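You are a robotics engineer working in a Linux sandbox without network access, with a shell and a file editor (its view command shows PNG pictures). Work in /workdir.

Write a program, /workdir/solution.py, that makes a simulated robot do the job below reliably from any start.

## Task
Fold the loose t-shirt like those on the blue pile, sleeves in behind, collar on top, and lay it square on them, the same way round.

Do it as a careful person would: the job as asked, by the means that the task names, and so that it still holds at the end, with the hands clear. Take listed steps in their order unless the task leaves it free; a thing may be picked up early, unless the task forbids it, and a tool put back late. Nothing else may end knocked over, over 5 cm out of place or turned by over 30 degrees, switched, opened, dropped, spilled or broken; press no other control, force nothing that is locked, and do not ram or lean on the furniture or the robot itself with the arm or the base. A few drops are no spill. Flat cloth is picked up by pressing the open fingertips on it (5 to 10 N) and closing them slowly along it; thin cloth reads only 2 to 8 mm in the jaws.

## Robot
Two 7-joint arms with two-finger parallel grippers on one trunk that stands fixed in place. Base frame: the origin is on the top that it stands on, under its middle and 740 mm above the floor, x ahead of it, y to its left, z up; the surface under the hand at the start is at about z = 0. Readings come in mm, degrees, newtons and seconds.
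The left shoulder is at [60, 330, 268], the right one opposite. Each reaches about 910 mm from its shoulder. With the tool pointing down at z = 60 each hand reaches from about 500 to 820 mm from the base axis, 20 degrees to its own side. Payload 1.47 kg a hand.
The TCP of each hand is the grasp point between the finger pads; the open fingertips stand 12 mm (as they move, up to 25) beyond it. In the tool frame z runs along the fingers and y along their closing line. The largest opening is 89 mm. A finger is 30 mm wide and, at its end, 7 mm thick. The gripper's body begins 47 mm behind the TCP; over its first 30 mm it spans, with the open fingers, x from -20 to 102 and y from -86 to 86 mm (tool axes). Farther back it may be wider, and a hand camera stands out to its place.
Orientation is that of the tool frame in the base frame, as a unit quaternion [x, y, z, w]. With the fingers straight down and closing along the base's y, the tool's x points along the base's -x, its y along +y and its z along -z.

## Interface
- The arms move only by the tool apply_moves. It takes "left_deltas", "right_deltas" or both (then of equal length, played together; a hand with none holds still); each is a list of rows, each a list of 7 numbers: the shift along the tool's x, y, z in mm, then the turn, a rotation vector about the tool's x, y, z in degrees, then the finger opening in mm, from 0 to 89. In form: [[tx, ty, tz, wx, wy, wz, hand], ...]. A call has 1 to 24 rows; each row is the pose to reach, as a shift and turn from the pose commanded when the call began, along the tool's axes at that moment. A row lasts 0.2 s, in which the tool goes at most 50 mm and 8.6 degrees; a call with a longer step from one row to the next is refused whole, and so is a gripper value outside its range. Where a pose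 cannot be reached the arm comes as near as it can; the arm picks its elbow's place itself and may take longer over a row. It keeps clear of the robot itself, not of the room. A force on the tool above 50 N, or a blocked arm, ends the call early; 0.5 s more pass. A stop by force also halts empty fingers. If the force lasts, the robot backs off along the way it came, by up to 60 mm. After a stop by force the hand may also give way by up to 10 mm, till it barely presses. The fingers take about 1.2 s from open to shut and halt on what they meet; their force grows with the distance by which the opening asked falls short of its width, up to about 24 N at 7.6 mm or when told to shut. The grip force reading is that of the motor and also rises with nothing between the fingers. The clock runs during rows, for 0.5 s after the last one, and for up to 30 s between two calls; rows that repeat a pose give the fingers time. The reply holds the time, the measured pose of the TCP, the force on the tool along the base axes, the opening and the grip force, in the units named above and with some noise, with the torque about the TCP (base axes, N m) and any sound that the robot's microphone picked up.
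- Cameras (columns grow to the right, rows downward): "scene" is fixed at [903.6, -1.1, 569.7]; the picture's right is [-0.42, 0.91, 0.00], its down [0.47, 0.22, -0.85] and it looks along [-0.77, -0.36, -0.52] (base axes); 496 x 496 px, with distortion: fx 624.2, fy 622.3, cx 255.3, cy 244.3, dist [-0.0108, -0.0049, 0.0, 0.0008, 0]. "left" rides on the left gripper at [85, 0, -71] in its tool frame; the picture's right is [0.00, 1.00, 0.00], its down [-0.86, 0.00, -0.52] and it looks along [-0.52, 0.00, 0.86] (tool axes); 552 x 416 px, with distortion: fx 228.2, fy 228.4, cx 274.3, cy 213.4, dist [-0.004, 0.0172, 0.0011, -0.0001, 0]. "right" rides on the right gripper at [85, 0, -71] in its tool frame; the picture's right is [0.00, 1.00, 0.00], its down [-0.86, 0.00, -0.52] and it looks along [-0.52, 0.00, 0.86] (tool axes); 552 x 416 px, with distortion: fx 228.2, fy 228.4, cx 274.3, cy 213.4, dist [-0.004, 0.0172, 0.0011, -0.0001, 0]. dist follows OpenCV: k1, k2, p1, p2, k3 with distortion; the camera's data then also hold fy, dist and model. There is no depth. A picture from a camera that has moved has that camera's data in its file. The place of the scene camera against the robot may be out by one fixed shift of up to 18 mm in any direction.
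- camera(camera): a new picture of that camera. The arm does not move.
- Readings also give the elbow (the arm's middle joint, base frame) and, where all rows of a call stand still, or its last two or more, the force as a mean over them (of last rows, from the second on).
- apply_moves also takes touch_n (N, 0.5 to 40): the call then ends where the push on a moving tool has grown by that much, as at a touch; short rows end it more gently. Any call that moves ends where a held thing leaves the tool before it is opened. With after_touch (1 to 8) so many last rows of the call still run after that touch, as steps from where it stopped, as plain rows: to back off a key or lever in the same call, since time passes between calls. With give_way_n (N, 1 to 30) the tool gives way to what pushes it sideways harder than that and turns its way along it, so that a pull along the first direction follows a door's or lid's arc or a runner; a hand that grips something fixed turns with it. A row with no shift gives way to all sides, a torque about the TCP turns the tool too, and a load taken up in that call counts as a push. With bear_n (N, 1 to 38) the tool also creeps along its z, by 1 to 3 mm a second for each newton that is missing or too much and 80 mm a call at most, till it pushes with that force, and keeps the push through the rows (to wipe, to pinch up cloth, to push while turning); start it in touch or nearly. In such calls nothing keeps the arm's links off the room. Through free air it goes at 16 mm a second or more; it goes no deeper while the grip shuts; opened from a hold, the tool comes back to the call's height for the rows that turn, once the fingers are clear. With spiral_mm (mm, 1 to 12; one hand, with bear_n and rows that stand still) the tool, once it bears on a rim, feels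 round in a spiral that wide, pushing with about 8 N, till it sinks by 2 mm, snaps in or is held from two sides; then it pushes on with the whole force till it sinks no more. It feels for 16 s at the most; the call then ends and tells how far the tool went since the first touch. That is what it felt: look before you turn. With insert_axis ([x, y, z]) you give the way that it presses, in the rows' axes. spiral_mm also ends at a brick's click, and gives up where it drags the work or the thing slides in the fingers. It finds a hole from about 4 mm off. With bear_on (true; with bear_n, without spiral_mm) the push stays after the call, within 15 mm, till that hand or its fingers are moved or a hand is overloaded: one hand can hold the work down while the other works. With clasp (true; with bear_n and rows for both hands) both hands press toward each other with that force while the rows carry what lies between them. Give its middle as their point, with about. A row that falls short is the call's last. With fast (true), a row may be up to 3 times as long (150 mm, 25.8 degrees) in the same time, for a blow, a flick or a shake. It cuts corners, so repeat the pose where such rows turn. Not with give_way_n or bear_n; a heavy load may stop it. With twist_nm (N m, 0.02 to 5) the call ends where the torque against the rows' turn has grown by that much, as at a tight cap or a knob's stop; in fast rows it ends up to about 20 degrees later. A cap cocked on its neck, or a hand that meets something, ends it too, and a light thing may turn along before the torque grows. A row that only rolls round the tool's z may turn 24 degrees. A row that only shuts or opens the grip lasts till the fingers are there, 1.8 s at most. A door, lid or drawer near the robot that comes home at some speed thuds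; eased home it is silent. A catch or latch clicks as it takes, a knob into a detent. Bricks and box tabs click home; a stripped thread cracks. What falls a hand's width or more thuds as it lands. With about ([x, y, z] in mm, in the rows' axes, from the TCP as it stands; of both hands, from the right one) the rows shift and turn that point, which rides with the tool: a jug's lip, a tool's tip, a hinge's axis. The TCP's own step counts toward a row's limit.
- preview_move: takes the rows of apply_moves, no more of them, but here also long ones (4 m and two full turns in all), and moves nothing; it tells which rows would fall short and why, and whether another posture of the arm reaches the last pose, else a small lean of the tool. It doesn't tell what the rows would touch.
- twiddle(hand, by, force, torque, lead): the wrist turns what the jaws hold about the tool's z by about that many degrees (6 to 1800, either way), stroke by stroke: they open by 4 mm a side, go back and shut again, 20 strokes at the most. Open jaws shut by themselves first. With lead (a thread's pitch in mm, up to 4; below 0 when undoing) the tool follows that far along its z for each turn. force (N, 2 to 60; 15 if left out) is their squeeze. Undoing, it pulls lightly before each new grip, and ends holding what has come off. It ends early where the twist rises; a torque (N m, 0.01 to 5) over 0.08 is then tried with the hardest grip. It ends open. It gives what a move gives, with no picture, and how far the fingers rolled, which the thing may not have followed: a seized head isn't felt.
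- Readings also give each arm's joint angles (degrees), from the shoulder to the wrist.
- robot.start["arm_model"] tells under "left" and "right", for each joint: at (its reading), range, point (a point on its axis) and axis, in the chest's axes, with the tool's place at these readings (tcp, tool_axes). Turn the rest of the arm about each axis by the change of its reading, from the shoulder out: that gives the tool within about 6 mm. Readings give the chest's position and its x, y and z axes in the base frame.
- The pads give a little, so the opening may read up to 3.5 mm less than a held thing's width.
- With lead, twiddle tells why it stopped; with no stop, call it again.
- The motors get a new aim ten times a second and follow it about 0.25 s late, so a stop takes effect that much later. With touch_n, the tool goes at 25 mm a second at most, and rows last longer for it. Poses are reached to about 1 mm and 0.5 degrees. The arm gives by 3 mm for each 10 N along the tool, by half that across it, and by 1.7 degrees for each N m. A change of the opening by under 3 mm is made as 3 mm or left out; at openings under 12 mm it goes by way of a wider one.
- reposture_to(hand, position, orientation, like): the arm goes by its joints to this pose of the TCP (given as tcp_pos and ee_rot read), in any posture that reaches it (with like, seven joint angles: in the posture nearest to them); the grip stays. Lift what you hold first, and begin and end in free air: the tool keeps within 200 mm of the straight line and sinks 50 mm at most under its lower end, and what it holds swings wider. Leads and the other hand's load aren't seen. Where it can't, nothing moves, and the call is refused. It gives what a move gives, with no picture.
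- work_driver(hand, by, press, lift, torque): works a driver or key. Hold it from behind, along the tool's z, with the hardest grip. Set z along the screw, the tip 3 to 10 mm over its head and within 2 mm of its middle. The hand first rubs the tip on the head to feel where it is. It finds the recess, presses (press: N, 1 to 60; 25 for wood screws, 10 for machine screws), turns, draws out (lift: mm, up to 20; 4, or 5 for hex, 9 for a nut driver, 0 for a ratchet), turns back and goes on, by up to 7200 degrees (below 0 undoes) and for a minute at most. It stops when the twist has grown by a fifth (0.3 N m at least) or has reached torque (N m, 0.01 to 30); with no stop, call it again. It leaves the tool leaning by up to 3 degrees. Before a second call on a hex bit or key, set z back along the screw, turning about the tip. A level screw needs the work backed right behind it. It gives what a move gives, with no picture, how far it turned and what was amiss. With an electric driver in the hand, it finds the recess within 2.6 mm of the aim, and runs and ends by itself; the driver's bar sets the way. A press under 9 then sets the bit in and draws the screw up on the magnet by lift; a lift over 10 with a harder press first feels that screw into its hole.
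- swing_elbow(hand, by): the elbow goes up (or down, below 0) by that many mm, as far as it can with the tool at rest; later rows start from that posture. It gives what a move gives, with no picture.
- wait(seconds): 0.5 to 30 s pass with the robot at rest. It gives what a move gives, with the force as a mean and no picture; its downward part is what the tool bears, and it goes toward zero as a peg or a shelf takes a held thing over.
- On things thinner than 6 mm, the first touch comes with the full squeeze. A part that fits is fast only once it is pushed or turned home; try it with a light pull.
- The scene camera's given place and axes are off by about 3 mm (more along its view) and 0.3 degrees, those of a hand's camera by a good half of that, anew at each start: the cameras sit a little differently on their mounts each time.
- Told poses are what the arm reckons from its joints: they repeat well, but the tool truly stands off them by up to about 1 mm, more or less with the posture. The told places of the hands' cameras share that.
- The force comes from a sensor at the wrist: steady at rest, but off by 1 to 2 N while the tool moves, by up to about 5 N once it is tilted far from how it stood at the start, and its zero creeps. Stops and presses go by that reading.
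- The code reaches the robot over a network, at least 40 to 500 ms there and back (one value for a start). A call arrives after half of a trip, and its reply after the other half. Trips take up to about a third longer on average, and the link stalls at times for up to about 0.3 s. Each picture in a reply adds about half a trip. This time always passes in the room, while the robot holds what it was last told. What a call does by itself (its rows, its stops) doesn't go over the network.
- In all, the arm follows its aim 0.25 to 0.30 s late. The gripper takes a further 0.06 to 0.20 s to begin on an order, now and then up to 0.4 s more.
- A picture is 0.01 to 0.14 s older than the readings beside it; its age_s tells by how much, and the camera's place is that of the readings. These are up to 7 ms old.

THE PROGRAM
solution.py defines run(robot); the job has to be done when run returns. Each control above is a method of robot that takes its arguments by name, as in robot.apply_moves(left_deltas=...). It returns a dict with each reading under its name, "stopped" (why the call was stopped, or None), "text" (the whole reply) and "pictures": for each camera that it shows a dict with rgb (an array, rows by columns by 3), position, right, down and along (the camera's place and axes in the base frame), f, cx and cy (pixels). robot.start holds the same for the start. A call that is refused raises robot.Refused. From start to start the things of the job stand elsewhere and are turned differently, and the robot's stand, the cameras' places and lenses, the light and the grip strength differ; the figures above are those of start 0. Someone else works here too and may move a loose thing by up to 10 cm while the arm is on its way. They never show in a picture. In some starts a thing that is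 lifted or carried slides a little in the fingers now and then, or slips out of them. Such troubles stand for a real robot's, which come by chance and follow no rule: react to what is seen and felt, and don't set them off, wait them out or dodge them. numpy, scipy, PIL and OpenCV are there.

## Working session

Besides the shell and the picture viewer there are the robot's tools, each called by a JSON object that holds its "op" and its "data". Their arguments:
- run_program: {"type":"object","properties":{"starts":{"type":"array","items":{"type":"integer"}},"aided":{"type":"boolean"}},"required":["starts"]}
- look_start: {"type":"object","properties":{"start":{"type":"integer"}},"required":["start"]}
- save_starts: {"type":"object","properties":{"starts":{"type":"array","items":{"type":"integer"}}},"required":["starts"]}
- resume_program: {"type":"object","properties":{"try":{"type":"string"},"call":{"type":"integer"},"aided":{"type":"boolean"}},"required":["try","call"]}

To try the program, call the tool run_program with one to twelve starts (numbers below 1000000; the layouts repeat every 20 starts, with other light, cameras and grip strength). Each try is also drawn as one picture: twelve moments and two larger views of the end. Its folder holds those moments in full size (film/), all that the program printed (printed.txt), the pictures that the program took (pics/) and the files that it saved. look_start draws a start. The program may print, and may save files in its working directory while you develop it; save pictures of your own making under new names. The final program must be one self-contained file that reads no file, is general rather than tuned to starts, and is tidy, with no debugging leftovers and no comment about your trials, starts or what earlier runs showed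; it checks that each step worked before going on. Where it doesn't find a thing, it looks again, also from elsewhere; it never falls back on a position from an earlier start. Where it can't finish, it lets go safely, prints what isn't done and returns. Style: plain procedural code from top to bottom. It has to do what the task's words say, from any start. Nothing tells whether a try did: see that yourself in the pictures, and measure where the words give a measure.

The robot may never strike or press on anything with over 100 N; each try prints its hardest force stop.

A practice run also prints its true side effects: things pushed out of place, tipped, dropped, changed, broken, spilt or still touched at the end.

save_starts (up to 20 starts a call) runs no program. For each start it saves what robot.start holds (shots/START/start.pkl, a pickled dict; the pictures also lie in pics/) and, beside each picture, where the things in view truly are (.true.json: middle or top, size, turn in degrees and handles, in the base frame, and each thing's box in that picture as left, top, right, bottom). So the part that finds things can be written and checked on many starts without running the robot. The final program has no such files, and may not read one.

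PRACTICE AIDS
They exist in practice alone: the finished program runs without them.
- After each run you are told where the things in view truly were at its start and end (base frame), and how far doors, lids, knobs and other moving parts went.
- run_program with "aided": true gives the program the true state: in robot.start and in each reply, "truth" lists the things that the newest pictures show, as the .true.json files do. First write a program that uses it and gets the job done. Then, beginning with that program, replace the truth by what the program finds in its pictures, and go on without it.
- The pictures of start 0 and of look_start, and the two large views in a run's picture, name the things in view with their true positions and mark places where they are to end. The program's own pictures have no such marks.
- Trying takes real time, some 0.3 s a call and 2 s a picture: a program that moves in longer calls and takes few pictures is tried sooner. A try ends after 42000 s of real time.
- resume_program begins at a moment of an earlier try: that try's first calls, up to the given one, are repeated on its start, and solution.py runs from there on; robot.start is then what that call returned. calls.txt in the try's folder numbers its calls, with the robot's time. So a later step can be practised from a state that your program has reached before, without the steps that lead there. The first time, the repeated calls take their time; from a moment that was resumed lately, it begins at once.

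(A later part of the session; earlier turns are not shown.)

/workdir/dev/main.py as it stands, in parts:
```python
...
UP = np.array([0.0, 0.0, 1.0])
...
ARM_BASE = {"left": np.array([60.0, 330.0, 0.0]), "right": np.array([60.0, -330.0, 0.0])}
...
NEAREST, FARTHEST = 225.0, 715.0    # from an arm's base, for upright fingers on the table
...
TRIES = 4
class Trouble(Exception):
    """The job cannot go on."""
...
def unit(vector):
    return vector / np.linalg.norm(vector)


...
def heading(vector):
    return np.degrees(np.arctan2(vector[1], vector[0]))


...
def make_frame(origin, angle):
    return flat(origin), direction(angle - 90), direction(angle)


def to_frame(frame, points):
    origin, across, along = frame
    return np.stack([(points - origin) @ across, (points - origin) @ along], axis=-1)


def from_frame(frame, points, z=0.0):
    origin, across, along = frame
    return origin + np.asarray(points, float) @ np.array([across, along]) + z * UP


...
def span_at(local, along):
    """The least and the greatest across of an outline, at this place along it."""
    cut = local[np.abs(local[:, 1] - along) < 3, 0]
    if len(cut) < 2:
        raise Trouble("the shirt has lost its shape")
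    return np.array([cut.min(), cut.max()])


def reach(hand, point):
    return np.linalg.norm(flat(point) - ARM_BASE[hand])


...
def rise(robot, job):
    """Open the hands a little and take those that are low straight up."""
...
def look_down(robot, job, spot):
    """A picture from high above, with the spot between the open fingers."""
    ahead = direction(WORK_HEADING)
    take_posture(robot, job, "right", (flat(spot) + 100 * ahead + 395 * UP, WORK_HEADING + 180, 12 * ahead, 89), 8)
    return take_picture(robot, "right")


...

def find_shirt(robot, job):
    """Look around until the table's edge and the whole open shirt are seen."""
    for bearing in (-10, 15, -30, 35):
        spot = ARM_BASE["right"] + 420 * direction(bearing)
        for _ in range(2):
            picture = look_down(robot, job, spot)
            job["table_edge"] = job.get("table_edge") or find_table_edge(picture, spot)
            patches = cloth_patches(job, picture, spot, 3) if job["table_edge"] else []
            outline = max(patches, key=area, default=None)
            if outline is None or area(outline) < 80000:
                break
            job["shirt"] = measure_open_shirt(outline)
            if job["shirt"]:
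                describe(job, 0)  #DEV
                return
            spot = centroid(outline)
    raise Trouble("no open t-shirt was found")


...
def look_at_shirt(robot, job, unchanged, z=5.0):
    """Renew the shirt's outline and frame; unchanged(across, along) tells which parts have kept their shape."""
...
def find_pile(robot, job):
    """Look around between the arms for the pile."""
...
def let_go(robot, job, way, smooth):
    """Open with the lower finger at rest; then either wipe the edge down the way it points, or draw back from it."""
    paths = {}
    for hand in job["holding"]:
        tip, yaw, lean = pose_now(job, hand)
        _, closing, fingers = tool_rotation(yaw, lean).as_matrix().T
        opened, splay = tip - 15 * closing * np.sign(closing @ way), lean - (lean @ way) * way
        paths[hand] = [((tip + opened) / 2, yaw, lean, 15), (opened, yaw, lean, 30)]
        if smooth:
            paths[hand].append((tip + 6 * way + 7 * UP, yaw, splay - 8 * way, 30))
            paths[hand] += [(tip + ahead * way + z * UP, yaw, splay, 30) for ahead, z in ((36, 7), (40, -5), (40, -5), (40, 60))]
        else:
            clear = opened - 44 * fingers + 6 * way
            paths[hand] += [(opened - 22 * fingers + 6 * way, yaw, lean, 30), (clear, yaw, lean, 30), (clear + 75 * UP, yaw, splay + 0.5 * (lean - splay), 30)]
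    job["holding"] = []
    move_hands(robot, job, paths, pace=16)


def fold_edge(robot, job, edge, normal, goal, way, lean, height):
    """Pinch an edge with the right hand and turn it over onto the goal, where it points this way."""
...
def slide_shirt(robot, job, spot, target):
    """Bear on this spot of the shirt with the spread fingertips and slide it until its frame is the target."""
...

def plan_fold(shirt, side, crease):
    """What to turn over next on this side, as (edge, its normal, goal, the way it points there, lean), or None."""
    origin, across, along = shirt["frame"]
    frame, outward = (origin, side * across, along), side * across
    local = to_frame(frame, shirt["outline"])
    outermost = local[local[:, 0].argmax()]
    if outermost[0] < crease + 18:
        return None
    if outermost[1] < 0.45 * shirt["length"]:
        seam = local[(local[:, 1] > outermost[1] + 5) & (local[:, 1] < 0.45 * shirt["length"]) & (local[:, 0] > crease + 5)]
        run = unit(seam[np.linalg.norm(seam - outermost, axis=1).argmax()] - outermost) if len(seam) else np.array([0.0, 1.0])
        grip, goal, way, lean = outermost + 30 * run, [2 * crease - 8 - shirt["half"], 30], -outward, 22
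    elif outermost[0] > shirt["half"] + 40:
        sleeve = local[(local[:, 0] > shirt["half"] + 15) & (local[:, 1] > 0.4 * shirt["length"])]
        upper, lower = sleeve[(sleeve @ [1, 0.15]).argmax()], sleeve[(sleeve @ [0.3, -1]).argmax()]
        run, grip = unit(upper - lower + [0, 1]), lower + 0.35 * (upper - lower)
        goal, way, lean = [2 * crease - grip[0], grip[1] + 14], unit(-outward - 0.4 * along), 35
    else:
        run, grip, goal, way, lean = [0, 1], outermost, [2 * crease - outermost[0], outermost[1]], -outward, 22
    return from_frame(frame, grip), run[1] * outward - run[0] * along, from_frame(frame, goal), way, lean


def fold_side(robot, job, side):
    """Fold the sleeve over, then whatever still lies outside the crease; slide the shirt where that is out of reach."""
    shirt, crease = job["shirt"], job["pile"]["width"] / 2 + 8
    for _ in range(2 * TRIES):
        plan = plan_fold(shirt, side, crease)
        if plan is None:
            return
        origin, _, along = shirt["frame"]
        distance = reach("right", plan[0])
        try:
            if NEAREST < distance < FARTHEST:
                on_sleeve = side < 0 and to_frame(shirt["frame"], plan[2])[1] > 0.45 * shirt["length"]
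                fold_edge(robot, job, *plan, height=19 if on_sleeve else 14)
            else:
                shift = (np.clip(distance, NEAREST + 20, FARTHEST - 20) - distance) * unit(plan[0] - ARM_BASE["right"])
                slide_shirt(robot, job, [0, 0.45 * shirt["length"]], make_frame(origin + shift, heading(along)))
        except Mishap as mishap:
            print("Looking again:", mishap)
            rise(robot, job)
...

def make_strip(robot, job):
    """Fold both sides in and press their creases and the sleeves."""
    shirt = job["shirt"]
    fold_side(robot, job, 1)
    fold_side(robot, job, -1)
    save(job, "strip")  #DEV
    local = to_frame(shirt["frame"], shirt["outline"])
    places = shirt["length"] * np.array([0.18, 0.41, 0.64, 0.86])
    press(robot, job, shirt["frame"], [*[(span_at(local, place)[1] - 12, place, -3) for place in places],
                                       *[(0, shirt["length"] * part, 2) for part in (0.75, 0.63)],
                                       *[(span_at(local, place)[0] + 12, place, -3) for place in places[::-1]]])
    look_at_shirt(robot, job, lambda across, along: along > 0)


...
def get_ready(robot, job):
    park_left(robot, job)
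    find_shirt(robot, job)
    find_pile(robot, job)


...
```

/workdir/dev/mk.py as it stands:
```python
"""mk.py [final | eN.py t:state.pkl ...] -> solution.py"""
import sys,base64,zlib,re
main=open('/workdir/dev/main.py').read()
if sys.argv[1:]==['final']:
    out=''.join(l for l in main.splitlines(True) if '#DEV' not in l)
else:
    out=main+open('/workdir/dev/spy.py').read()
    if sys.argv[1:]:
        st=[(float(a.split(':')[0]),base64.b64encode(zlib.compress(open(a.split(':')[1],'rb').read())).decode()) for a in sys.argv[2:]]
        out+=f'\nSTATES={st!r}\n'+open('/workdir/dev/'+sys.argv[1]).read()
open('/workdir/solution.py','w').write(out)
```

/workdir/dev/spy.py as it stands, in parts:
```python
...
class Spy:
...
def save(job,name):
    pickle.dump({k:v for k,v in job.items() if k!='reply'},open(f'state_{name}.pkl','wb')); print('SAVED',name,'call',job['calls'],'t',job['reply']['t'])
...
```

```bash
cd /workdir/dev; python3 - <<'E'
s=open('main.py').read()
s=s.replace("paths[hand].append((tip + 6 * way + 7 * UP, yaw, splay - 8 * way, 30))","paths[hand].append((tip + 6 * way + 7 * UP, yaw, splay + (lean - splay) / 4, 30))")
s=s.replace('''    return from_frame(frame, grip), run[1] * outward - run[0] * along, from_frame(frame, goal), way, lean
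''','''    lean = lean if side < 0 else max(lean - 25, 0)    # leaning away from its base, the wrist would flip
    return from_frame(frame, grip), run[1] * outward - run[0] * along, from_frame(frame, goal), way, lean
''')
open('main.py','w').write(s)
E
cat > e15.py <<'E'
def hem_first(robot,job,side):
    shirt=job['shirt'];origin,across,along=shirt['frame'];frame,outward=(origin,side*across,along),side*across
    way=unit(-outward+0.45*along)
    tip=from_frame(frame,[74,42])
    fold_edge(robot,job,from_frame(frame,[shirt['half'],30]),outward,tip+30*way,way,0 if side>0 else 22,14)
    look_at_shirt(robot, job, lambda across, along: side * across < 60)
def run(robot):
    job={"reply": robot.start, "holding": [], "home": (None, None)};robot=Spy(robot,job)
    get_ready(robot,job);save(job,'get_ready')
    hem_first(robot,job,1);save(job,'hem1')
    fold_side(robot,job,1);save(job,'side1')
    o,u,v=job['shirt']['frame']
    if reach('right',o-job['shirt']['half']*u+30*v)>NEAREST:
        hem_first(robot,job,-1)
    fold_side(robot,job,-1);save(job,'strip')
E
python3 mk.py e15.py
```

```text
(no output)
```

{"op": "run_program", "data": {"starts": [21,25,36,42], "aided": true}}

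```text
start 21: the program crashed; ended at 24 s after 10 calls; force stops 0; side effects: none; picture: runs/020_start21/film.png
truly, at the start (base frame, mm): blue t-shirt middle [471.0, -428.0, 2.0], its own corners (two of the hem, then the upper outer ends) [[373.0, -696.0, 2.0], [185.0, -421.0, 2.0], [423.0, -155.0, 3.0], [707.0, -571.0, 3.0]], the middle of its top edge [638.0, -313.0, 2.0], 100% lying open; folded blue t-shirt middle [211.0, -67.0, 31.0], turned 113.0 degrees; folded blue t-shirt middle [202.0, -66.0, 10.0], turned 110.0 degrees
truly, at the end (base frame, mm): blue t-shirt middle [471.0, -428.0, 2.0], its own corners (two of the hem, then the upper outer ends) [[373.0, -696.0, 2.0], [185.0, -421.0, 2.0], [423.0, -155.0, 3.0], [707.0, -571.0, 3.0]], the middle of its top edge [638.0, -313.0, 2.0], 100% lying open; folded blue t-shirt middle [211.0, -67.0, 31.0], turned 113.0 degrees; folded blue t-shirt middle [202.0, -66.0, 10.0], turned 110.0 degrees
  1 take_posture  t=3.0 l (64,488,319.9) Fz=-0.1 w=88.8 gf=0.0 q=[7, -28, -2, 124, -1, 84, -39] eb=219  
  2 take_posture  t=8.1 r (620,151,394.6) Fz=0.1 w=88.8 gf=0.1 q=[-11, -4, 6, 92, 10, 84, -51] eb=-169  
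## o=(590,-194) hd=34.5 fit=0.0 v=-1..444 top=8.0 15:-163/162 65:-163/163 115:-163/163 165:-163/163 215:-163/163 265:-215/215 315:-246/247 365:-215/215 415:-114/115
  4 take_posture  t=13.6 r (173,149,290.0) Fz=-0.2 w=88.8 gf=0.1 q=[55, -7, 15, 110, -11, 96, 116] eb=-180  
  6 take_posture  t=16.3 r (171,264,289.6) Fz=-0.7 w=88.8 gf=0.0 q=[77, 15, -12, 84, -12, 99, 109] eb=-80  
  8 take_posture  t=19.0 r (171,148,289.4) Fz=-0.6 w=88.8 gf=0.0 q=[56, -7, 15, 110, -11, 96, 116] eb=-180  
## packet (195.9,103.7) hd=23.0 179x217 fill=0.93 top=31.0 edge=45.2,330.5 true pile (196.6,101.8) hd=23.0
SAVED get_ready call 9 t 19.0
 10 pinch         t=23.5 r (418,13,184.8) Fz=-0.2 w=32.0 gf=0.1 q=[48, -47, -21, 156, -28, 77, 52] eb=-372 stopped in row 9 (right hand): the arm was blocked (forearm on somethi 
Traceback (most recent call last):
  File "solution.py", line 876, in run
    hem_first(robot,job,1);save(job,'hem1')
    ~~~~~~~~~^^^^^^^^^^^^^
  File "solution.py", line 871, in hem_first
    fold_edge(robot,job,from_frame(frame,[shirt['half'],30]),outward,tip+30*way,way,0 if side>0 else 22,14)
    ~~~~~~~~~^^^^^^^^^^^^^^^^^^^^^^^^^^^^^^^^^^^^^^^^^^^^^^^^^^^^^^^^^^^^^^^^^^^^^^^^^^^^^^^^^^^^^^^^^^^^^^
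  File "solution.py", line 499, in fold_edge
    pinch(robot, job, "right", edge, normal, yaw)
    ~~~~~^^^^^^^^^^^^^^^^^^^^^^^^^^^^^^^^^^^^^^^^
  File "solution.py", line 454, in pinch
    move(robot, job, hand, [(centre + (thickness + 45) * UP, yaw, lean, bite)])
    ~~~~^^^^^^^^^^^^^^^^^^^^^^^^^^^^^^^^^^^^^^^^^^^^^^^^^^^^^^^^^^^^^^^^^^^^^^^
  File "solution.py", line 167, in move
    move_hands(robot, job, {hand: stops}, **options)
    ~~~~~~~~~~^^^^^^^^^^^^^^^^^^^^^^^^^^^^^^^^^^^^^^
  File "solution.py", line 159, in move_hands
    raise Mishap("a move was " + stopped)
<run_path>.Mishap: a move was stopped in row 9 (right hand): the arm was blocked (forearm on something outside); the commanded pose is now the measured one

start 25: the program crashed; ended at 23 s after 14 calls; force stops 0; side effects: none; picture: runs/020_start25/film.png
truly, at the start (base frame, mm): blue t-shirt middle [449.0, -402.0, 2.0], its own corners (two of the hem, then the upper outer ends) [[387.0, -680.0, 2.0], [165.0, -432.0, 2.0], [366.0, -137.0, 3.0], [703.0, -513.0, 3.0]], the middle of its top edge [600.0, -266.0, 2.0], 100% lying open; folded blue t-shirt middle [208.0, -56.0, 31.0], turned 141.0 degrees; folded blue t-shirt middle [196.0, -63.0, 10.0], turned 138.0 degrees
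truly, at the end (base frame, mm): blue t-shirt middle [449.0, -402.0, 2.0], its own corners (two of the hem, then the upper outer ends) [[387.0, -680.0, 2.0], [165.0, -432.0, 2.0], [366.0, -137.0, 3.0], [703.0, -513.0, 3.0]], the middle of its top edge [600.0, -266.0, 2.0], 100% lying open; folded blue t-shirt middle [208.0, -56.0, 31.0], turned 141.0 degrees; folded blue t-shirt middle [196.0, -63.0, 10.0], turned 138.0 degrees
0, 84, -40] eb=214  
  2 take_posture  t=7.3 r (620,150,395.6) Fz=-0.2 w=88.8 gf=0.2 q=[-4, -4, -1, 93, 9, 84, -50] eb=-172  
  4 take_posture  t=8.8 r (485,273,394.8) Fz=0.3 w=88.8 gf=0.0 q=[7, -2, 11, 91, 6, 80, -28] eb=-153  
  6 take_posture  t=11.0 r (594,135,394.9) Fz=-0.1 w=88.8 gf=0.0 q=[-3, -10, -2, 99, 9, 84, -50] eb=-192  
## o=(590,-194) hd=42.0 fit=0.0 v=-1..445 top=8.0 15:-164/163 65:-163/163 115:-164/163 165:-164/163 215:-164/164 265:-215/216 315:-247/248 365:-217/217 415:-120/118
  8 take_posture  t=16.0 r (173,150,289.8) Fz=0.1 w=88.8 gf=0.0 q=[51, -7, 19, 110, -11, 96, 115] eb=-181  
 10 take_posture  t=17.6 r (162,267,290.1) Fz=0.0 w=88.8 gf=0.1 q=[76, 16, -11, 82, -12, 100, 110] eb=-73  
 12 take_posture  t=19.0 r (162,152,289.8) Fz=0.2 w=88.8 gf=0.0 q=[64, -6, 8, 108, -12, 97, 118] eb=-170  
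## packet (187.5,108.5) hd=52.0 175x218 fill=0.93 top=35.0 edge=45.3,335.1 true pile (186.7,107.5) hd=51.0
SAVED get_ready call 13 t 19.0
 14 pinch         t=22.8 r (431,15,178.7) Fz=-0.1 w=32.4 gf=0.0 q=[54, -48, -29, 155, -33, 77, 48] eb=-374 stopped in row 9 (right hand): the arm was blocked (forearm on somethi 
Traceback (most recent call last):
  File "solution.py", line 876, in run
    hem_first(robot,job,1);save(job,'hem1')
    ~~~~~~~~~^^^^^^^^^^^^^
  File "solution.py", line 871, in hem_first
    fold_edge(robot,job,from_frame(frame,[shirt['half'],30]),outward,tip+30*way,way,0 if side>0 else 22,14)
    ~~~~~~~~~^^^^^^^^^^^^^^^^^^^^^^^^^^^^^^^^^^^^^^^^^^^^^^^^^^^^^^^^^^^^^^^^^^^^^^^^^^^^^^^^^^^^^^^^^^^^^^
  File "solution.py", line 499, in fold_edge
    pinch(robot, job, "right", edge, normal, yaw)
    ~~~~~^^^^^^^^^^^^^^^^^^^^^^^^^^^^^^^^^^^^^^^^
  File "solution.py", line 454, in pinch
    move(robot, job, hand, [(centre + (thickness + 45) * UP, yaw, lean, bite)])
    ~~~~^^^^^^^^^^^^^^^^^^^^^^^^^^^^^^^^^^^^^^^^^^^^^^^^^^^^^^^^^^^^^^^^^^^^^^^
  File "solution.py", line 167, in move
    move_hands(robot, job, {hand: stops}, **options)
    ~~~~~~~~~~^^^^^^^^^^^^^^^^^^^^^^^^^^^^^^^^^^^^^^
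  File "solution.py", line 159, in move_hands
    raise Mishap("a move was " + stopped)
<run_path>.Mishap: a move was stopped in row 9 (right hand): the arm was blocked (forearm on something outside); the commanded pose is now the measured one

start 36: the program crashed; ended at 32 s after 15 calls; force stops 0; side effects: show tee is still touched; picture: runs/020_start36/film.png
truly, at the start (base frame, mm): blue t-shirt middle [474.0, -410.0, 2.0], its own corners (two of the hem, then the upper outer ends) [[516.0, -692.0, 2.0], [220.0, -540.0, 2.0], [302.0, -192.0, 3.0], [751.0, -424.0, 3.0]], the middle of its top edge [567.0, -230.0, 2.0], 100% lying open; folded blue t-shirt middle [221.0, -50.0, 31.0], turned 147.0 degrees; folded blue t-shirt middle [212.0, -60.0, 10.0], turned 144.0 degrees
truly, at the end (base frame, mm): blue t-shirt middle [473.0, -411.0, 4.0], its own corners (two of the hem, then the upper outer ends) [[457.0, -651.0, 35.0], [222.0, -543.0, 2.0], [302.0, -195.0, 3.0], [748.0, -429.0, 2.0]], the middle of its top edge [567.0, -231.0, 2.0], 100% lying open
65 65:-164/165 115:-165/165 165:-165/165 215:-165/165 265:-216/215 315:-248/246 365:-222/222 415:-124/125
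  4 take_posture  t=12.9 r (172,149,289.3) Fz=0.8 w=89.0 gf=0.0 q=[52, -7, 18, 110, -11, 96, 115] eb=-180  
  6 take_posture  t=15.1 r (167,281,290.1) Fz=0.8 w=89.0 gf=0.1 q=[76, 19, -13, 79, -11, 100, 108] eb=-63  
  8 take_posture  t=17.1 r (167,165,290.1) Fz=1.0 w=89.0 gf=0.0 q=[67, -4, 5, 106, -12, 97, 116] eb=-161  
## packet (192.4,121.0) hd=57.8 177x220 fill=0.93 top=33.0 edge=45.0,331.7 true pile (191.6,120.9) hd=57.0
SAVED get_ready call 9 t 17.1
 10 pinch         t=22.2 r (827,-105,49.1) Fz=1.2 w=32.0 gf=0.0 q=[90, -55, -111, 102, -57, 66, -64] eb=-335  
  edge offset 3.0 bare 0
 12 pinch         t=23.9 r (832,-101,9.5) Fz=0.9 w=32.0 gf=0.1 q=[92, -59, -114, 102, -61, 63, -63] eb=-334  
 13 pinch         t=25.6 r (832,-101,2.4) Fz=1.9 w=32.0 gf=0.3 q=[92, -59, -115, 102, -61, 63, -62] eb=-334 stopped in row 4 (right hand): the force on the tool changed by as muc 
 14 pinch         t=28.6 r (819,-104,1.9) Fz=7.4 w=3.8 gf=22.7 q=[90, -58, -114, 105, -62, 61, -62] eb=-341  
 15 fold_edge     t=31.5 r (779,-110,34.3) Fz=0.5 w=3.8 gf=22.8 q=[84, -48, -112, 115, -54, 58, -49] eb=-340 stopped in row 7 (right hand): the arm was blocked; the commanded pose 
Traceback (most recent call last):
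  File "solution.py", line 876, in run
    hem_first(robot,job,1);save(job,'hem1')
    ~~~~~~~~~^^^^^^^^^^^^^
  File "solution.py", line 871, in hem_first
    fold_edge(robot,job,from_frame(frame,[shirt['half'],30]),outward,tip+30*way,way,0 if side>0 else 22,14)
    ~~~~~~~~~^^^^^^^^^^^^^^^^^^^^^^^^^^^^^^^^^^^^^^^^^^^^^^^^^^^^^^^^^^^^^^^^^^^^^^^^^^^^^^^^^^^^^^^^^^^^^^
  File "solution.py", line 504, in fold_edge
    move(robot, job, "right", arc(start, end, max(30.0, 0.35 * span), int(max(8, span / 16))))
    ~~~~^^^^^^^^^^^^^^^^^^^^^^^^^^^^^^^^^^^^^^^^^^^^^^^^^^^^^^^^^^^^^^^^^^^^^^^^^^^^^^^^^^^^^^
  File "solution.py", line 167, in move
    move_hands(robot, job, {hand: stops}, **options)
    ~~~~~~~~~~^^^^^^^^^^^^^^^^^^^^^^^^^^^^^^^^^^^^^^
  File "solution.py", line 159, in move_hands
    raise Mishap("a move was " + stopped)
<run_path>.Mishap: a move was stopped in row 7 (right hand): the arm was blocked; the commanded pose is now the measured one

start 42: the program ran to its end; ended at 113 s after 57 calls; force stops 0; side effects: none; picture: runs/020_start42/film.png
truly, at the start (base frame, mm): blue t-shirt middle [500.0, -374.0, 2.0], its own corners (two of the hem, then the upper outer ends) [[481.0, -659.0, 2.0], [224.0, -447.0, 2.0], [379.0, -125.0, 3.0], [768.0, -447.0, 3.0]], the middle of its top edge [630.0, -218.0, 2.0], 100% lying open; folded blue t-shirt middle [199.0, -75.0, 31.0], turned 157.0 degrees; folded blue t-shirt middle [188.0, -82.0, 10.0], turned 154.0 degrees
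truly, at the end (base frame, mm): blue t-shirt middle [497.0, -383.0, 7.0], its own corners (two of the hem, then the upper outer ends) [[408.0, -607.0, 8.0], [333.0, -541.0, 19.0], [598.0, -309.0, 20.0], [523.0, -268.0, 10.0]], the middle of its top edge [622.0, -225.0, 2.0], 57% lying open
67.3 r (634,181,396.0) Fz=0.2 w=88.7 gf=0.1 q=[-2, 2, -1, 85, 9, 85, -49] eb=-149  
## o=(641,-143) hd=50.0 fit=0.4 v=-10..442 top=24.0 15:-162/103 65:-163/101 115:-163/98 165:-164/94 215:-164/91 265:-215/89 315:-246/91 365:-215/91 415:-113/91
SAVED side1 call 35 t 67.3
 36 pinch         t=70.8 r (410,126,48.3) Fz=0.0 w=32.0 gf=0.0 q=[11, -7, 12, 154, 3, 33, -61] eb=-173  
  edge offset 5.5 bare 0
 38 pinch         t=72.1 r (406,123,8.9) Fz=0.3 w=32.0 gf=0.0 q=[10, 0, 12, 156, 0, 24, -59] eb=-143  
 39 pinch         t=73.4 r (406,123,2.0) Fz=2.8 w=32.0 gf=0.1 q=[10, 1, 12, 156, -1, 22, -58] eb=-137 stopped in row 3 (right hand): the force on the tool changed by as muc 
 40 pinch         t=80.2 r (418,132,2.2) Fz=7.2 w=4.8 gf=3.7 q=[10, 4, 11, 153, -2, 24, -59] eb=-128  
 41 fold_edge     t=83.2 r (618,159,16.3) Fz=0.3 w=3.1 gf=27.8 q=[-10, 37, -2, 99, 29, 71, -57] eb=-69  
 42 let_go        t=86.8 r (656,147,76.6) Fz=-0.3 w=29.9 gf=0.0 q=[8, 17, -12, 117, 5, 46, -35] eb=-90  
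 43 take_posture  t=88.6 r (650,155,169.9) Fz=-0.4 w=88.7 gf=0.0 q=[8, 10, -11, 111, 2, 60, -32] eb=-117  
 44 take_posture  t=90.0 r (634,182,395.5) Fz=-0.3 w=88.7 gf=0.1 q=[6, 2, -10, 86, 9, 84, -49] eb=-148  
## o=(640,-143) hd=50.0 fit=1.0 v=-11..439 top=32.0 15:-109/101 65:-142/100 115:-108/98 165:-93/95 215:-93/92 265:-92/91 315:-95/91 365:-96/91 415:-96/90
 47 pinch         t=93.7 r (512,-94,49.4) Fz=-0.6 w=32.0 gf=0.0 q=[-12, -27, -14, 170, -10, 37, -32] eb=-249  
  edge offset 2.0 bare 0
 49 pinch         t=94.8 r (512,-90,9.4) Fz=-0.3 w=32.0 gf=0.1 q=[-10, -16, -14, 172, -10, 24, -32] eb=-218  
 50 pinch         t=96.2 r (512,-89,2.9) Fz=1.3 w=32.0 gf=0.0 q=[-10, -13, -14, 172, -9, 22, -32] eb=-213 stopped in row 4 (right hand): the force on the tool changed by as muc 
 51 pinch         t=103.0 r (525,-96,2.3) Fz=6.7 w=5.1 gf=4.0 q=[-10, -12, -17, 170, -9, 21, -36] eb=-209  
 52 fold_edge     t=105.2 r (588,-117,11.0) Fz=0.1 w=5.1 gf=3.6 q=[-8, 13, -25, 137, 9, 54, -91] eb=-143  
 53 let_go        t=108.6 r (628,-114,71.0) Fz=-0.2 w=29.9 gf=0.1 q=[-8, -8, -25, 150, -6, 38, -78] eb=-206  
 54 take_posture  t=110.6 r (629,-41,170.1) Fz=0.2 w=88.7 gf=0.0 q=[-3, -15, -18, 137, -6, 57, -68] eb=-220  
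 55 take_posture  t=112.4 r (634,182,394.9) Fz=-0.2 w=88.7 gf=0.0 q=[5, 2, -8, 86, 9, 84, -49] eb=-149  
## o=(649,-147) hd=51.6 fit=0.7 v=-11..440 top=30.0 15:-93/102 65:-93/100 115:-95/97 165:-95/94 215:-95/92 265:-96/90 315:-97/92 365:-97/91 415:-96/90
SAVED strip call 57 t 112.4
```

```bash
cd /workdir; grep -E "^## o|fold_edge|let_go|pinch" runs/020_start42/printed.txt | cut -c1-160 | head -18; ls runs/020_start42/pics | grep png | tr '\n' ' '; sed -n 1,60p dev/w.py
```

```text
## o=(638,-140) hd=50.5 fit=0.0 v=-1..443 top=8.0 15:-163/161 65:-163/162 115:-163/162 165:-163/163 215:-163/163 265:-215/216 315:-246/248 365:-216/215 415:-114
 14 pinch         t=24.1 r (780,-99,50.9) Fz=-0.1 w=32.3 gf=0.0 q=[85, -45, -111, 114, -51, 58, -51] eb=-330  
 16 pinch         t=26.1 r (785,-97,9.0) Fz=0.1 w=32.3 gf=0.0 q=[89, -49, -117, 114, -56, 55, -49] eb=-329  
 17 pinch         t=27.4 r (784,-95,2.3) Fz=1.5 w=32.3 gf=0.1 q=[90, -50, -117, 113, -57, 55, -48] eb=-329 stopped in row 4 (right hand): the force on the tool 
 18 pinch         t=34.2 r (773,-96,2.1) Fz=7.2 w=4.8 gf=3.1 q=[88, -49, -116, 116, -57, 53, -48] eb=-333  
 19 fold_edge     t=37.2 r (706,-91,10.2) Fz=2.2 w=2.7 gf=27.5 q=[81, -38, -113, 131, -52, 46, -21] eb=-323  
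 20 let_go        t=40.4 r (668,-78,70.1) Fz=-0.1 w=29.6 gf=0.1 q=[64, -32, -92, 138, -43, 51, -23] eb=-321  
## o=(641,-143) hd=50.2 fit=0.8 v=-1..442 top=29.0 15:-162/104 65:-163/113 115:-163/124 165:-164/140 215:-164/152 265:-215/212 315:-246/248 365:-216/195 415:-11
 25 pinch         t=48.6 r (813,153,50.7) Fz=-0.3 w=32.0 gf=0.0 q=[-4, 43, -12, 82, 10, 56, -34] eb=-43  
 27 pinch         t=50.5 r (817,148,7.8) Fz=0.0 w=32.0 gf=0.0 q=[-4, 47, -12, 82, 10, 52, -34] eb=-36  
 28 pinch         t=51.8 r (818,149,2.8) Fz=1.3 w=32.3 gf=0.1 q=[-4, 47, -12, 82, 11, 51, -34] eb=-35 stopped in row 3 (right hand): the force on the tool chang
 29 pinch         t=58.6 r (808,156,2.5) Fz=6.5 w=4.8 gf=6.3 q=[-3, 46, -11, 85, 11, 50, -33] eb=-35  
 30 fold_edge     t=61.4 r (618,149,10.7) Fz=0.5 w=4.4 gf=5.7 q=[3, 17, -3, 135, -6, 19, -66] eb=-92  
 31 let_go        t=64.6 r (582,130,70.0) Fz=-0.7 w=29.9 gf=0.1 q=[0, 7, 1, 133, 0, 40, -70] eb=-128  
## o=(641,-143) hd=50.0 fit=0.4 v=-10..442 top=24.0 15:-162/103 65:-163/101 115:-163/98 165:-164/94 215:-164/91 265:-215/89 315:-246/91 365:-215/91 415:-113/91
 36 pinch         t=70.8 r (410,126,48.3) Fz=0.0 w=32.0 gf=0.0 q=[11, -7, 12, 154, 3, 33, -61] eb=-173  
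 38 pinch         t=72.1 r (406,123,8.9) Fz=0.3 w=32.0 gf=0.0 q=[10, 0, 12, 156, 0, 24, -59] eb=-143  
 39 pinch         t=73.4 r (406,123,2.0) Fz=2.8 w=32.0 gf=0.1 q=[10, 1, 12, 156, -1, 22, -58] eb=-137 stopped in row 3 (right hand): the force on the tool chang
000_left.png 000_right.png 000_scene.png 004_right.png 006_right.png 008_right.png 011_right.png 013_right.png 015_right.png 018_right.png 028_right.png 029_scene.png 031_right.png 042_right.png 043_scene.png 045_right.png 056_right.png 057_scene.png 059_right.png 070_right.png 071_scene.png """w.py run:name ... [cols=N] [s=scale]; name prefix t = top view, z = zoomed top view of the shirt area"""
import sys,glob,os,cv2,numpy as np
sys.path.insert(0,os.path.dirname(__file__))
from v import *
def pick(d,n):
    if n[0] in 'RSL':
        return [f for f in sorted(glob.glob(f'{d}/pics/*_'+{'R':'right','S':'scene','L':'left'}[n[0]]+'.png'))][int(n[1:])]
    return sorted(glob.glob(f'{d}/pics/{n}*.png'))[0]
if os.path.exists('dev/v.png'): os.remove('dev/v.png')
ims=[];cols=3;sc=1;d=None
for a in sys.argv[1:]:
    if a.startswith('cols='): cols=int(a[5:]);continue
    if a.startswith('s='): sc=float(a[2:]);continue
    if ':' in a:
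        r,a=a.split(':'); r=r.split('_'); d=sorted(glob.glob(f'runs/{r[0]}*'+(f'start{r[1]}' if len(r)>1 else '')))[0]
    m=a[0] if a[0] in 'tzpf' else ''
    n=a[len(m):]
    if m=='f':
        f=sorted(glob.glob(f'{d}/film/{n}*.png'))[0]; im=cv2.imread(f)[:,:,::-1].copy()
    else:
        f=pick(d,n); p=load(f)
        im={'t':lambda:ttop(p,s=1.7),'z':lambda:ttop(p,a0=320,a1=900,b0=-240,b1=340,s=1.15),'p':lambda:ttop(p,z=55,a0=0,a1=400,b0=-110,b1=290,s=0.8),'':lambda:p['rgb']}[m]()
    if sc!=1: im=cv2.resize(im,None,fx=sc,fy=sc,interpolation=cv2.INTER_AREA)
    im=np.ascontiguousarray((255*(im/255.)**0.8).astype('u1'))
    cv2.putText(im,os.path.basename(d)+' '+os.path.basename(f)[:-4],(5,14),0,0.45,(255,0,0),1); ims.append(im)
mont(ims,min(cols,len(ims)))
```

```bash
cd /workdir; python3 dev/w.py 020_42:z028 z042 z056 z070 cols=4
```

```text
(no output)
```

View /workdir/dev/v.png

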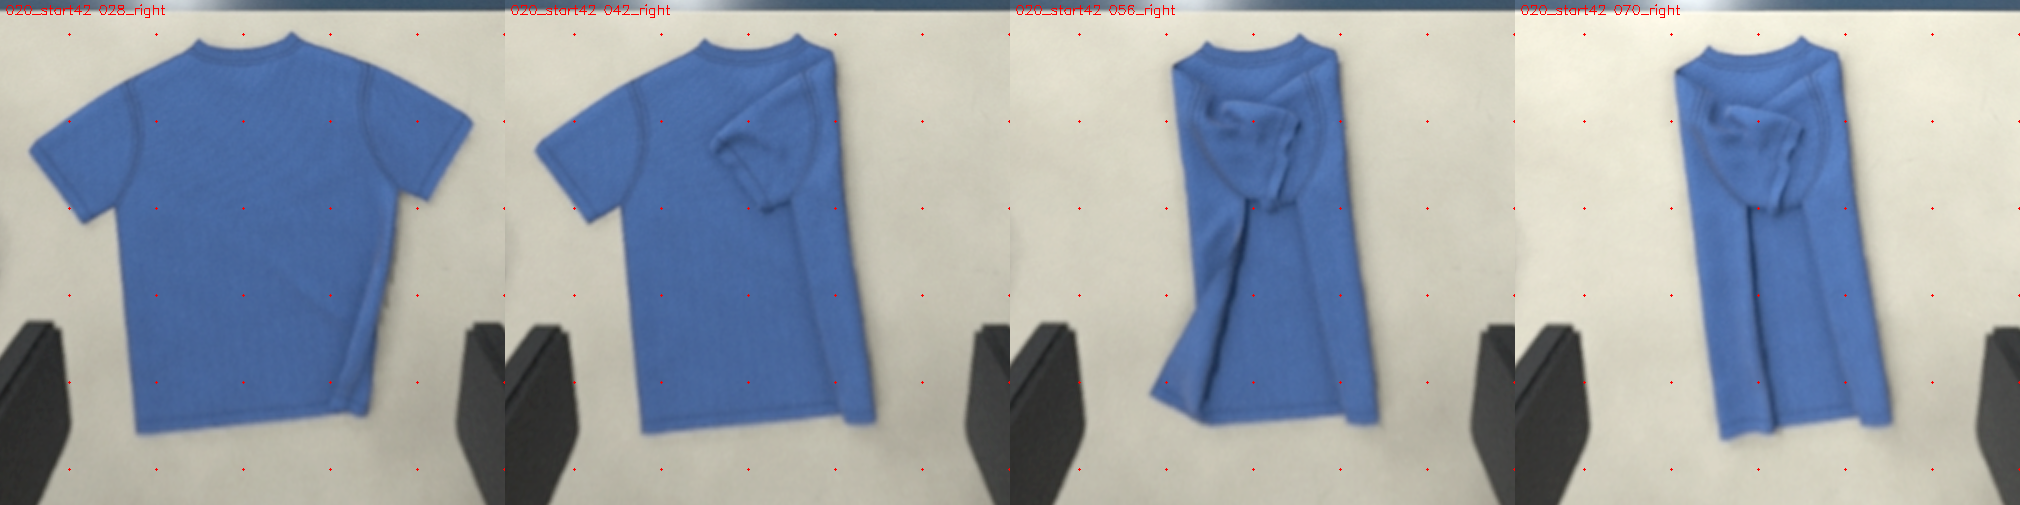

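```bash
cd /workdir/dev; python3 - <<'E'
s=open('main.py').read()
s=s.replace("WORK_HEADING + 180, 12 * ahead, 89), 8)","WORK_HEADING + 180, 12 * ahead, 89), 28)")
a=s.index('def plan_fold(');b=s.index('def make_strip(')
s=s[:a]+'''def plan_fold(shirt, side, crease):
    """What to turn over next on this side, as (edge, its normal, goal, the way it points there, lean), or None."""
    origin, across, along = shirt["frame"]
    frame, outward = (origin, side * across, along), side * across
    local = to_frame(frame, shirt["outline"])
    outermost, hem_end = local[local[:, 0].argmax()], span_at(local, 30)[1]
    sleeve_out = outermost[0] > shirt["half"] + 40
    if outermost[0] < crease + 18:
        return None
    if sleeve_out and hem_end > shirt["half"] - 15:
        run, grip, goal, way, lean = [0, 1], [hem_end, 30], [2 * crease - hem_end + 6, 58], unit(0.45 * along - outward), 22
    elif sleeve_out:
        sleeve = local[(local[:, 0] > shirt["half"] + 15) & (local[:, 1] > 0.4 * shirt["length"])]
        upper, lower = sleeve[(sleeve @ [1, 0.15]).argmax()], sleeve[(sleeve @ [0.3, -1]).argmax()]
        run, grip = unit(upper - lower + [0, 1]), lower + 0.35 * (upper - lower)
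        goal, way, lean = [2 * crease - grip[0], grip[1] + 14], unit(-outward - 0.4 * along), 35
    elif outermost[1] < 0.2 * shirt["length"]:
        seam = local[(local[:, 1] > outermost[1] + 5) & (local[:, 1] < 0.45 * shirt["length"]) & (local[:, 0] > crease + 5)]
        run = unit(seam[np.linalg.norm(seam - outermost, axis=1).argmax()] - outermost) if len(seam) else np.array([0.0, 1.0])
        grip, goal, way, lean = outermost + 30 * run, [2 * crease - shirt["half"], 30], -outward, 22
    else:
        run, grip, goal, way, lean = [0, 1], outermost, [2 * crease - outermost[0] - 20, outermost[1]], -outward, 22
    lean = lean if side < 0 else max(lean - 25, 0)    # leaning away from its base, the wrist would flip
    return from_frame(frame, grip), run[1] * outward - run[0] * along, from_frame(frame, goal), way, lean


def fold_side(robot, job, side):
    """Fold in the hem's corner, the sleeve and whatever is still outside the crease; slide the shirt to reach them."""
    shirt, crease = job["shirt"], job["pile"]["width"] / 2 + 8
    for _ in range(2 * TRIES):
        plan = plan_fold(shirt, side, crease)
        if plan is None:
            return
        origin, _, along = shirt["frame"]
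        distance = reach("right", plan[0])
        try:
            if NEAREST < distance < FARTHEST:
                on_sleeve = side < 0 and to_frame(shirt["frame"], plan[2])[1] > 0.45 * shirt["length"]
                fold_edge(robot, job, *plan, height=19 if on_sleeve else 14)
            else:
                shift = (np.clip(distance, NEAREST + 20, FARTHEST - 20) - distance) * unit(plan[0] - ARM_BASE["right"])
                slide_shirt(robot, job, [0, 0.45 * shirt["length"]], make_frame(origin + shift, heading(along)))
        except Mishap as mishap:
            print("Looking again:", mishap)
            rise(robot, job)
        look_at_shirt(robot, job, lambda across, along: side * across < 60)
    raise Trouble("a side would not stay folded in")


'''+s[b:]
s=s.replace('''    find_shirt(robot, job)
    find_pile(robot, job)
''','''    find_shirt(robot, job)
    find_pile(robot, job)
    look_at_shirt(robot, job, lambda across, along: along > 0)
''')
open('main.py','w').write(s)
E
cat > e16.py <<'E'
def run(robot):
    job={"reply": robot.start, "holding": [], "home": (None, None)};robot=Spy(robot,job)
    get_ready(robot,job);save(job,'get_ready')
    make_strip(robot,job);save(job,'make_strip')
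E
python3 mk.py e16.py
```

```text
(no output)
```

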